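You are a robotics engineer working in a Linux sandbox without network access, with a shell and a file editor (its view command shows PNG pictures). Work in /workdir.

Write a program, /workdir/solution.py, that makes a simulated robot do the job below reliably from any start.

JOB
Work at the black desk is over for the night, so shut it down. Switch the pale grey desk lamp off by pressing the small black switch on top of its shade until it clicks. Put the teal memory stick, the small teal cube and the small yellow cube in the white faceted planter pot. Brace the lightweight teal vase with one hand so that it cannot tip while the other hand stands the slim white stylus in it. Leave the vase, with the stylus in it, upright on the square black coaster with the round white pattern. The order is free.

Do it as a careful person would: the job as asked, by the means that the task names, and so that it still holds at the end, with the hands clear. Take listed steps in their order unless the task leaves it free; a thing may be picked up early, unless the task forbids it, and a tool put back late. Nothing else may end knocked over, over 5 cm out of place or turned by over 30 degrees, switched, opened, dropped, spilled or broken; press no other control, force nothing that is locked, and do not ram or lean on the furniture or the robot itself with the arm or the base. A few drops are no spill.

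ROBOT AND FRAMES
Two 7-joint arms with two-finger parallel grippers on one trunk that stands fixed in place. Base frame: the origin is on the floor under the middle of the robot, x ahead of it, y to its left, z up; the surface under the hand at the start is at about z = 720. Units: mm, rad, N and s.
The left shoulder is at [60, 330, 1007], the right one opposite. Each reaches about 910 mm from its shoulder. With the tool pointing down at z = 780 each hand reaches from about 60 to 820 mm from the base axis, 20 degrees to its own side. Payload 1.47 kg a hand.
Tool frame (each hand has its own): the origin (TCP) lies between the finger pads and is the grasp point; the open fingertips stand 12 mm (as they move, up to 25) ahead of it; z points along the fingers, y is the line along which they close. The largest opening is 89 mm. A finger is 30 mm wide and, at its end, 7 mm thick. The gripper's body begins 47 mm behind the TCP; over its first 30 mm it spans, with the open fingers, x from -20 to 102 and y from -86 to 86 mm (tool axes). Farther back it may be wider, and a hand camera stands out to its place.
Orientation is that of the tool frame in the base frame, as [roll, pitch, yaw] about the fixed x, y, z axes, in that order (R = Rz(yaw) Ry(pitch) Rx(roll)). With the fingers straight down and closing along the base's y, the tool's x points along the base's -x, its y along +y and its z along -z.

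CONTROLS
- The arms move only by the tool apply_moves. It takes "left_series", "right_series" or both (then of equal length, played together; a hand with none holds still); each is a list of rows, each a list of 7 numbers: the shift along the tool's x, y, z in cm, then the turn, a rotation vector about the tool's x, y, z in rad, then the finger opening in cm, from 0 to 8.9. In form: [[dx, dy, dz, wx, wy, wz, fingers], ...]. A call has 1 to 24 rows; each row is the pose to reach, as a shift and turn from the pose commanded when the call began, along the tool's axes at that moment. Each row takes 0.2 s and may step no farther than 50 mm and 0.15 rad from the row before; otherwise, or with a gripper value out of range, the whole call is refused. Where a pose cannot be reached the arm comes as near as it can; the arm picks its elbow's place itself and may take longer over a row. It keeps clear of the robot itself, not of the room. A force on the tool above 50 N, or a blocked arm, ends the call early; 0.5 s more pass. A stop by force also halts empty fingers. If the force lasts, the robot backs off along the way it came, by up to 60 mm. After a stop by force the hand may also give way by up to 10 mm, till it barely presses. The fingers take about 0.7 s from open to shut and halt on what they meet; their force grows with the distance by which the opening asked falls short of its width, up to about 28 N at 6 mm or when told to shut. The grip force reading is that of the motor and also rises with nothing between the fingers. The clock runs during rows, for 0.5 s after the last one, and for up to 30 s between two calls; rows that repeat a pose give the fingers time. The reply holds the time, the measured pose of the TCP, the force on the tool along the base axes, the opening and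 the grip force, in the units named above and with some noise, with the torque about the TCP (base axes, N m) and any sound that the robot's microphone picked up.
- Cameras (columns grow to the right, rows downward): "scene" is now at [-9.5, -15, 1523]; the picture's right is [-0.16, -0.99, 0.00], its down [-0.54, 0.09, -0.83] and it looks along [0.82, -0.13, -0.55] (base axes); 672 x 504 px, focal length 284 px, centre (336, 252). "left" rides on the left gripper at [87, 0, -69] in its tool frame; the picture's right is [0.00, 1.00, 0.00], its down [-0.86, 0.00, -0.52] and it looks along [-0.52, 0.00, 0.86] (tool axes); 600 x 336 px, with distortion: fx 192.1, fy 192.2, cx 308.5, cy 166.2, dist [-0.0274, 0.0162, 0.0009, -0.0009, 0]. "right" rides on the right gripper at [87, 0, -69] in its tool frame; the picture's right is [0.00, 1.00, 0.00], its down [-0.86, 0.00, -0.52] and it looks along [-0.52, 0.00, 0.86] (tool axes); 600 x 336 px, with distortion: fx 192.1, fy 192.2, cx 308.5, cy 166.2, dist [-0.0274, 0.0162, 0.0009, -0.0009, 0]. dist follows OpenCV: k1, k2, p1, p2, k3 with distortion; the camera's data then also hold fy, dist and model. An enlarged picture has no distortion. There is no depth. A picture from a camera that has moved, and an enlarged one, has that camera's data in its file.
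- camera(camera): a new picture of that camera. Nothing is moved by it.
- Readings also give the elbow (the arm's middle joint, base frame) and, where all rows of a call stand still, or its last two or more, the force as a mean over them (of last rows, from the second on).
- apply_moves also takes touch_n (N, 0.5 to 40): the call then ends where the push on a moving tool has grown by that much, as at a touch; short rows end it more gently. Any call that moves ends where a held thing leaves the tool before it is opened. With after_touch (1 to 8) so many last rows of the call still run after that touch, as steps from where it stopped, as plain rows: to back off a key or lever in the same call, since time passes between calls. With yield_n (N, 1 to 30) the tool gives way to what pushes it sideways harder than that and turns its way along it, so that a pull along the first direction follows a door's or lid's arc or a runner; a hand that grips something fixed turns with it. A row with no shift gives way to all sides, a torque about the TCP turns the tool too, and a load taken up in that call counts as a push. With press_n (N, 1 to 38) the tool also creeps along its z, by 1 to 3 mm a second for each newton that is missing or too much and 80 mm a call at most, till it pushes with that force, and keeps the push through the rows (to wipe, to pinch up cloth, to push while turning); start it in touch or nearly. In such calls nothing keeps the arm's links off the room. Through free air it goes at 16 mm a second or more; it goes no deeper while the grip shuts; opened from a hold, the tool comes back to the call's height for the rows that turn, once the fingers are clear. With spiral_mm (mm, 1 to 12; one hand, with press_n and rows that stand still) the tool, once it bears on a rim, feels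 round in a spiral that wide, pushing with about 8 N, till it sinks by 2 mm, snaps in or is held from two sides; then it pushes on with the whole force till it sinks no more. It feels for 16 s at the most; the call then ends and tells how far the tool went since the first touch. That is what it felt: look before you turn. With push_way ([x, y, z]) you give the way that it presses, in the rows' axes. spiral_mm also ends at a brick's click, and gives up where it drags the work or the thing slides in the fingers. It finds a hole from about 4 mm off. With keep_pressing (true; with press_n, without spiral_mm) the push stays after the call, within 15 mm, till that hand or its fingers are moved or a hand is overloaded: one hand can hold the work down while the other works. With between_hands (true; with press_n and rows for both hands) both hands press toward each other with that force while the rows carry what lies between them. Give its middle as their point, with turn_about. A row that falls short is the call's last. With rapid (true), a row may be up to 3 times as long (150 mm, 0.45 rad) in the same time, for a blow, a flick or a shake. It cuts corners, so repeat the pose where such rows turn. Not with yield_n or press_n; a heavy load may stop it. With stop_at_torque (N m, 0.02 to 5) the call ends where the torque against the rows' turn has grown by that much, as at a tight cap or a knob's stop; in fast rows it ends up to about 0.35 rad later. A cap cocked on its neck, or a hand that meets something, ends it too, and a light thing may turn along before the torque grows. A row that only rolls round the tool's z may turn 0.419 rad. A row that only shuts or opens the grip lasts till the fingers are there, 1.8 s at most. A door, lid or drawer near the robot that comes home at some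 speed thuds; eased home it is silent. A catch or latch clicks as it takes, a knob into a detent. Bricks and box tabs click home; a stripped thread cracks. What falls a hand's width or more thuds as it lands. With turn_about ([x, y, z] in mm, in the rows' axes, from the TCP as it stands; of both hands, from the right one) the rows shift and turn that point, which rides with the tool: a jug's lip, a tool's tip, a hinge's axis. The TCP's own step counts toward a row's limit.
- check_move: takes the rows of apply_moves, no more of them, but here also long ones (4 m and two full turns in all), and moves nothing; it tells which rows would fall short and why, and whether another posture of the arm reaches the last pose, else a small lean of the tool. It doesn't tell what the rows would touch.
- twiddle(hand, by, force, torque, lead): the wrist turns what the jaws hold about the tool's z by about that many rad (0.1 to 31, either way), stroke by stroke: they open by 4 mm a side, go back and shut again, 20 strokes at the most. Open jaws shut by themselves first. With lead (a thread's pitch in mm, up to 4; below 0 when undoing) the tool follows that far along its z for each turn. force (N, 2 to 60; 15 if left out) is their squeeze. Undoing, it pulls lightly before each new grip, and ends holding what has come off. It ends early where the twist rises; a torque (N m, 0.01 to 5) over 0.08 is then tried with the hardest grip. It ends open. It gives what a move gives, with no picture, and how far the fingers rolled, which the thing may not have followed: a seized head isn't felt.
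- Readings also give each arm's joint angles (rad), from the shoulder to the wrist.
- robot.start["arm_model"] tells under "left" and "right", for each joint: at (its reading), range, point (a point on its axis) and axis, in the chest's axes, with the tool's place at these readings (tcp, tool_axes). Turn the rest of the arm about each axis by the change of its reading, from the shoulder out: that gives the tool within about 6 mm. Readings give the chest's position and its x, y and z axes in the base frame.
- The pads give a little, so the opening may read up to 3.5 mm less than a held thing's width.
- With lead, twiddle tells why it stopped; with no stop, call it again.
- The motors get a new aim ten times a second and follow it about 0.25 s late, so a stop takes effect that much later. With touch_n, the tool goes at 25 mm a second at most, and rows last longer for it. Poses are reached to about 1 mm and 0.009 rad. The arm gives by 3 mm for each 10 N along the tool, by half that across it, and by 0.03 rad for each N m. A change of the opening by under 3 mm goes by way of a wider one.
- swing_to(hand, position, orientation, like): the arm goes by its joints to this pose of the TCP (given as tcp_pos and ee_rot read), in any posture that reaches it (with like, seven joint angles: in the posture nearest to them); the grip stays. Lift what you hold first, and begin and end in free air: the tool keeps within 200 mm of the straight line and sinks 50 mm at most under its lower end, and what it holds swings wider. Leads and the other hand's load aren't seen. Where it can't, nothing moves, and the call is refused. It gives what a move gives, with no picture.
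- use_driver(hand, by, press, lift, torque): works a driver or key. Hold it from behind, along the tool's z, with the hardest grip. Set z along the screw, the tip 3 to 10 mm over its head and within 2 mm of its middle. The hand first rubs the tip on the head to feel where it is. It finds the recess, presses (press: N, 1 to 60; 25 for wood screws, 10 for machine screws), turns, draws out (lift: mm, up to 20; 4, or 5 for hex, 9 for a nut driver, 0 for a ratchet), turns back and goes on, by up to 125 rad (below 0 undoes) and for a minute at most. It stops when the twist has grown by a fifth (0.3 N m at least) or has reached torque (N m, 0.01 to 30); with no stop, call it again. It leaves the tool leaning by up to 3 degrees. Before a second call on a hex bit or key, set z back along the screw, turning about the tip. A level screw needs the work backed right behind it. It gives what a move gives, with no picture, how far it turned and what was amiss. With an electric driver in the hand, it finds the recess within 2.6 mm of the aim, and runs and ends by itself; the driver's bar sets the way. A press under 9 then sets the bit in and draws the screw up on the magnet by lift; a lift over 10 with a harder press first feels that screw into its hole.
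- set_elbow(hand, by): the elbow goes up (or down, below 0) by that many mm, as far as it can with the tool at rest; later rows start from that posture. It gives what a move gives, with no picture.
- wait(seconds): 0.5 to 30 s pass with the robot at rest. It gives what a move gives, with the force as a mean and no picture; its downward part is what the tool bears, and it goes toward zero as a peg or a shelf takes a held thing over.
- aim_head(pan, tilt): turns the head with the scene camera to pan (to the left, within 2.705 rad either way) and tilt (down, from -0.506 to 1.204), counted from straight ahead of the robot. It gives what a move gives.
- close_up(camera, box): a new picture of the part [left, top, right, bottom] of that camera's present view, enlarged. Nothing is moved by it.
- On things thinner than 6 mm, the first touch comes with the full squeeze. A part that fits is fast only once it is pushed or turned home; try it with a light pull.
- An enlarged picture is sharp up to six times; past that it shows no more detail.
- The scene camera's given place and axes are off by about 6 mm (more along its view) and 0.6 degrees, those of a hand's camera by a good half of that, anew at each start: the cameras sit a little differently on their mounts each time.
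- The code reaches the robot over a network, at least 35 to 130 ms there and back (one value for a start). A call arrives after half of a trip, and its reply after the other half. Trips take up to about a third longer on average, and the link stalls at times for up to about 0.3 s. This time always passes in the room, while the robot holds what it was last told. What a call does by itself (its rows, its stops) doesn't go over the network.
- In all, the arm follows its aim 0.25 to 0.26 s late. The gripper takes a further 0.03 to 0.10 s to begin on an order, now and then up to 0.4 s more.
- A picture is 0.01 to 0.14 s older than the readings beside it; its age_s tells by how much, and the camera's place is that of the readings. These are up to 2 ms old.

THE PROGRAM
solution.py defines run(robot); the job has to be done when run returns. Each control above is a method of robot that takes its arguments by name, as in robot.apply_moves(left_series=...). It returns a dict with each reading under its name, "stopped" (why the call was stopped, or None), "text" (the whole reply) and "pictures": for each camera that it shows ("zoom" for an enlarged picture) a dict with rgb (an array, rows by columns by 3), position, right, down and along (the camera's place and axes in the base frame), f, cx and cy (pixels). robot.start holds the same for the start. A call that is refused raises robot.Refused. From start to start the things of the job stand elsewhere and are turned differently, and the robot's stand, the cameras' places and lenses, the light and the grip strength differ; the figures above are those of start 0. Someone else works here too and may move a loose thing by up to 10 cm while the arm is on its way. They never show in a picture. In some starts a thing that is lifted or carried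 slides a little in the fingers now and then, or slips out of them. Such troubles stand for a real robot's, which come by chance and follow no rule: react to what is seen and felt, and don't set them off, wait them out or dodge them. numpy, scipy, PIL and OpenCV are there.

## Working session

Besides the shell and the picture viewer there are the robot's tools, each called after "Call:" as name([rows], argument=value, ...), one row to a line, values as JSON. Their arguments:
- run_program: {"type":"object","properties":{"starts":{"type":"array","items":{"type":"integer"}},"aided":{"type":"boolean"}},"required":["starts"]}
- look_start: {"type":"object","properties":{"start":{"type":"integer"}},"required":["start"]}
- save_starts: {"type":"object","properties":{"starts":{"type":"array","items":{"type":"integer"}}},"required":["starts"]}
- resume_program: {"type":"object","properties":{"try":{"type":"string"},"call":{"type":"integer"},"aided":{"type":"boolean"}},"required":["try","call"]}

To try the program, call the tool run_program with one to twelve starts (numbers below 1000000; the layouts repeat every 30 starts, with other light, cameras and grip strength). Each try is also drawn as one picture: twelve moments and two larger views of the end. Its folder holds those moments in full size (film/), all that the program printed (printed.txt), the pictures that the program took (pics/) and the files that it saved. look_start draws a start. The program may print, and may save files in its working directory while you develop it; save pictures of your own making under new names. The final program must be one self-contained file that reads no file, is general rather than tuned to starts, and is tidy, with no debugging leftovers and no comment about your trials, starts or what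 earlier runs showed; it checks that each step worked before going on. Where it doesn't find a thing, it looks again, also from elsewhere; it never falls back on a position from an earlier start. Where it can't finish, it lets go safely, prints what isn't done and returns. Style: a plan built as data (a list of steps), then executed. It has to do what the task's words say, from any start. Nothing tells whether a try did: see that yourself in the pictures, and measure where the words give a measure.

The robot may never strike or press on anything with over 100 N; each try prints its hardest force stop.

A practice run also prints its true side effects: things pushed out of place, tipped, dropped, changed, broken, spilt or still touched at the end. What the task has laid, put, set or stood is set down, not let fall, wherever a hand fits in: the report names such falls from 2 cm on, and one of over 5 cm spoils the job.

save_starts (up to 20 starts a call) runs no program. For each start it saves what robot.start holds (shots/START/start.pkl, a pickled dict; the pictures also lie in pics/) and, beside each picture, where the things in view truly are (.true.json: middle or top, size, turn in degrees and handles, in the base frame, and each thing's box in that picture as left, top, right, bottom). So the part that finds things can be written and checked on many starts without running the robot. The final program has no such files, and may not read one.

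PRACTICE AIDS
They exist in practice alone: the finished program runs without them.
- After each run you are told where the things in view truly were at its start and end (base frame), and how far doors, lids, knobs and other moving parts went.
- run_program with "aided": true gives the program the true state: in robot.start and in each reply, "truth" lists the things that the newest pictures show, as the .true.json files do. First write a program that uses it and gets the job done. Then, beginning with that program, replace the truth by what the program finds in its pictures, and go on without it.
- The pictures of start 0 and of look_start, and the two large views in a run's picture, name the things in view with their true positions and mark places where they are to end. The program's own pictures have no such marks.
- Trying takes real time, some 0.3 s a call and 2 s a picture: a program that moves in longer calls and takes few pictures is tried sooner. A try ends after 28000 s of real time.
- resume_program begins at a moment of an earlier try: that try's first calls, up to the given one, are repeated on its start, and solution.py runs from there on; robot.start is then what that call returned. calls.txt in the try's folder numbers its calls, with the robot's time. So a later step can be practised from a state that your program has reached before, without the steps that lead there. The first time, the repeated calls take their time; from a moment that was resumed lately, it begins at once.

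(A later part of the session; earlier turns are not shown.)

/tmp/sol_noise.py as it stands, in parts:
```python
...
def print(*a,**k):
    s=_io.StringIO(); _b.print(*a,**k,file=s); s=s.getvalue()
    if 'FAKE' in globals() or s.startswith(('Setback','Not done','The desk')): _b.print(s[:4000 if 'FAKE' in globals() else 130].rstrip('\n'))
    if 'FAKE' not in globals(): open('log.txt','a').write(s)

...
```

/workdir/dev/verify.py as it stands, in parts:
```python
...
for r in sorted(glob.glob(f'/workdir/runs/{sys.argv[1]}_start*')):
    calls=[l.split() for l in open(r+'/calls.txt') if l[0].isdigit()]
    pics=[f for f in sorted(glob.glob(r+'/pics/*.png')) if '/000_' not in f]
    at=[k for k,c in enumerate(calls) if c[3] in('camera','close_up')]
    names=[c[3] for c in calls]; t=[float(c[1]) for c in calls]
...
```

View /tmp/verify0.png

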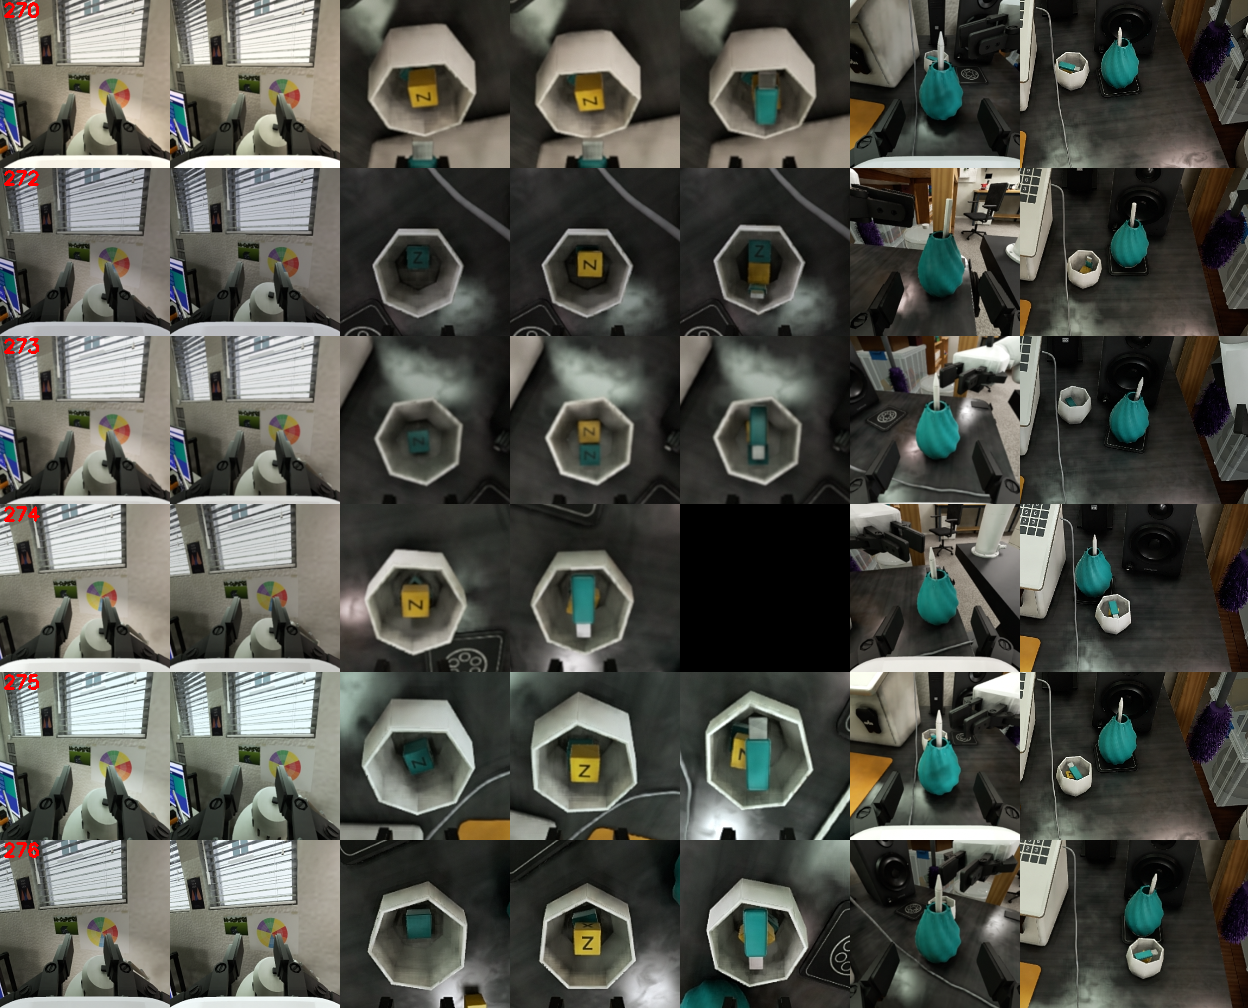

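View /tmp/verify1.png

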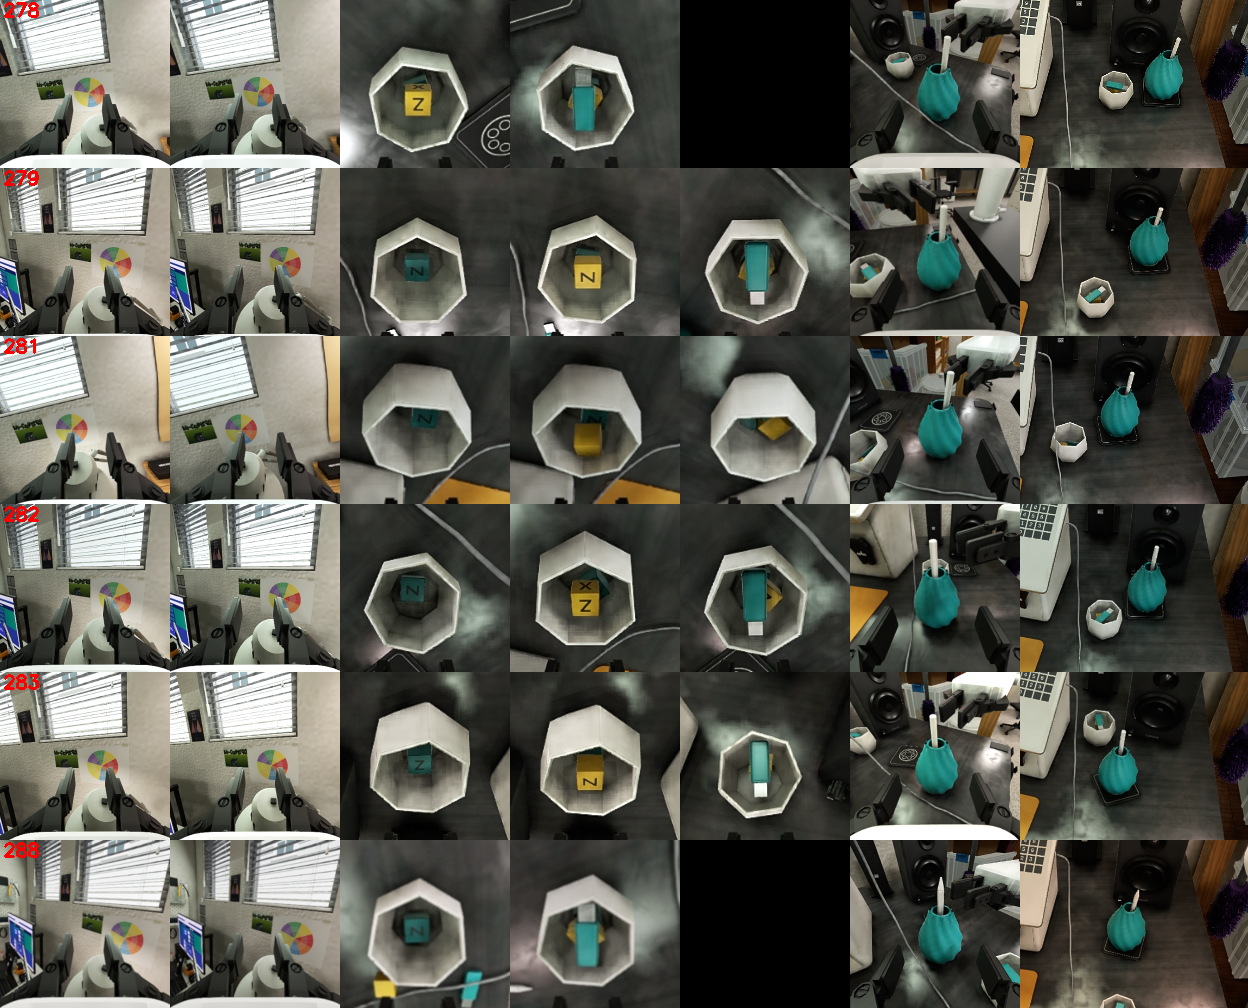

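View /workdir/runs/032_start272/film.png

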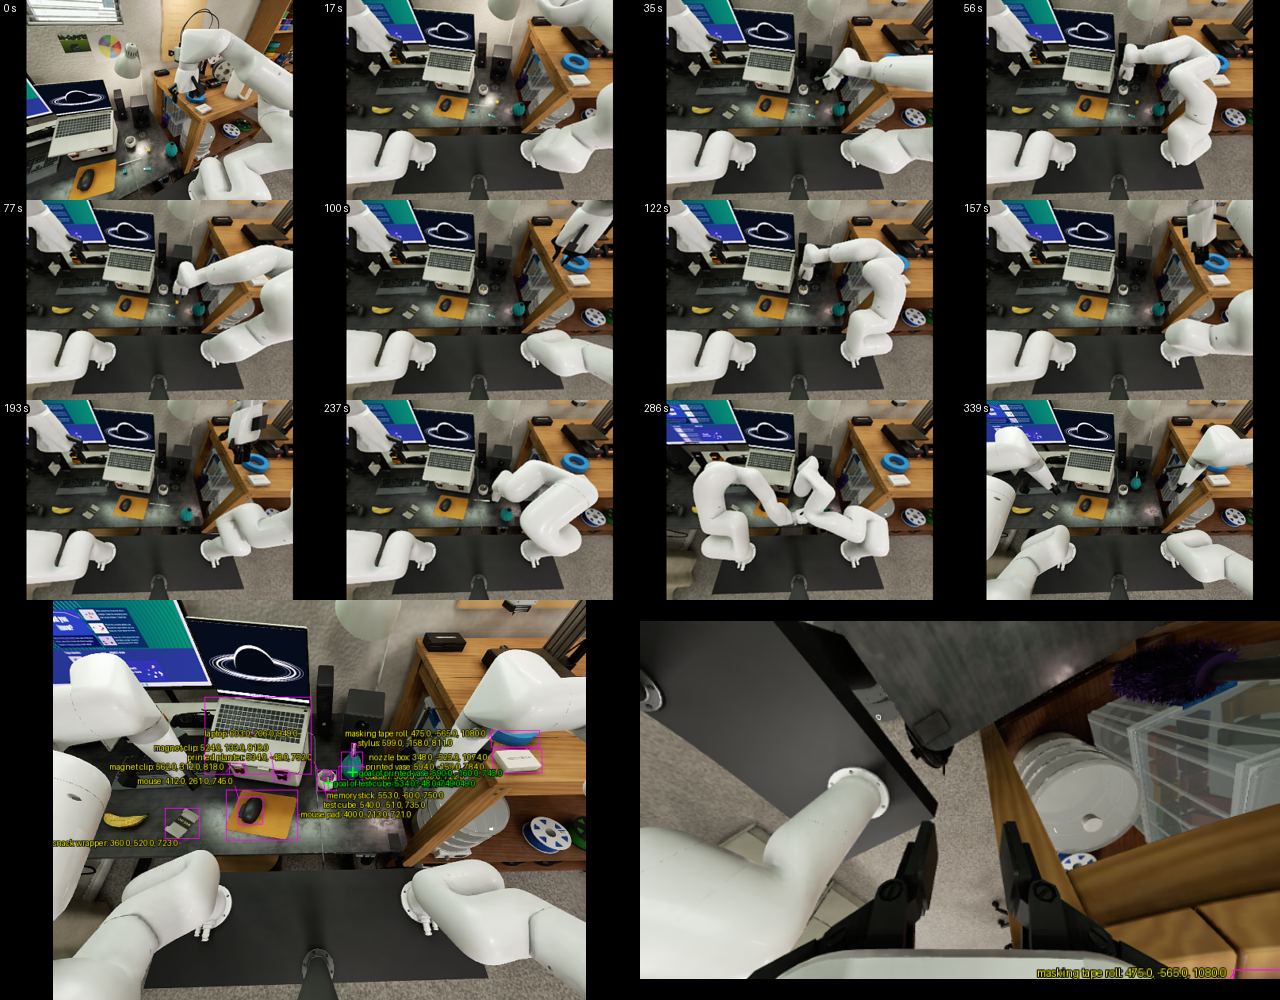

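```bash
cd /workdir && cat > dev/allpics.py <<'EOF'
"allpics.py run first last: the program's pictures, small."
import cv2,numpy as np,glob,sys
r=sorted(glob.glob(f'/workdir/runs/*_start{sys.argv[1]}'))[-1]
calls=[l.split() for l in open(r+'/calls.txt') if l[0].isdigit()]; at=[c for c in calls if c[3] in('camera','close_up')]
pics=[f for f in sorted(glob.glob(r+'/pics/*.png')) if '/000_' not in f]; ims=[]
for k,(f,c) in list(enumerate(zip(pics,at),1))[int(sys.argv[2])-1:int(sys.argv[3])]:
    im=cv2.resize(cv2.imread(f),(320,210)); cv2.putText(im,f'{k} call {c[0]} {c[1]}s',(3,14),0,.5,(0,255,255)); ims.append(im)
while len(ims)%4: ims.append(ims[0]*0)
cv2.imwrite(f'/tmp/all{sys.argv[1]}.png',np.vstack([np.hstack(ims[k:k+4]) for k in range(0,len(ims),4)])); print(len(pics))
EOF
python3 dev/allpics.py 272 22 45; python3 dev/allpics.py 283 22 45; python3 dev/allpics.py 281 11 34
```

```text
35
34
39
```

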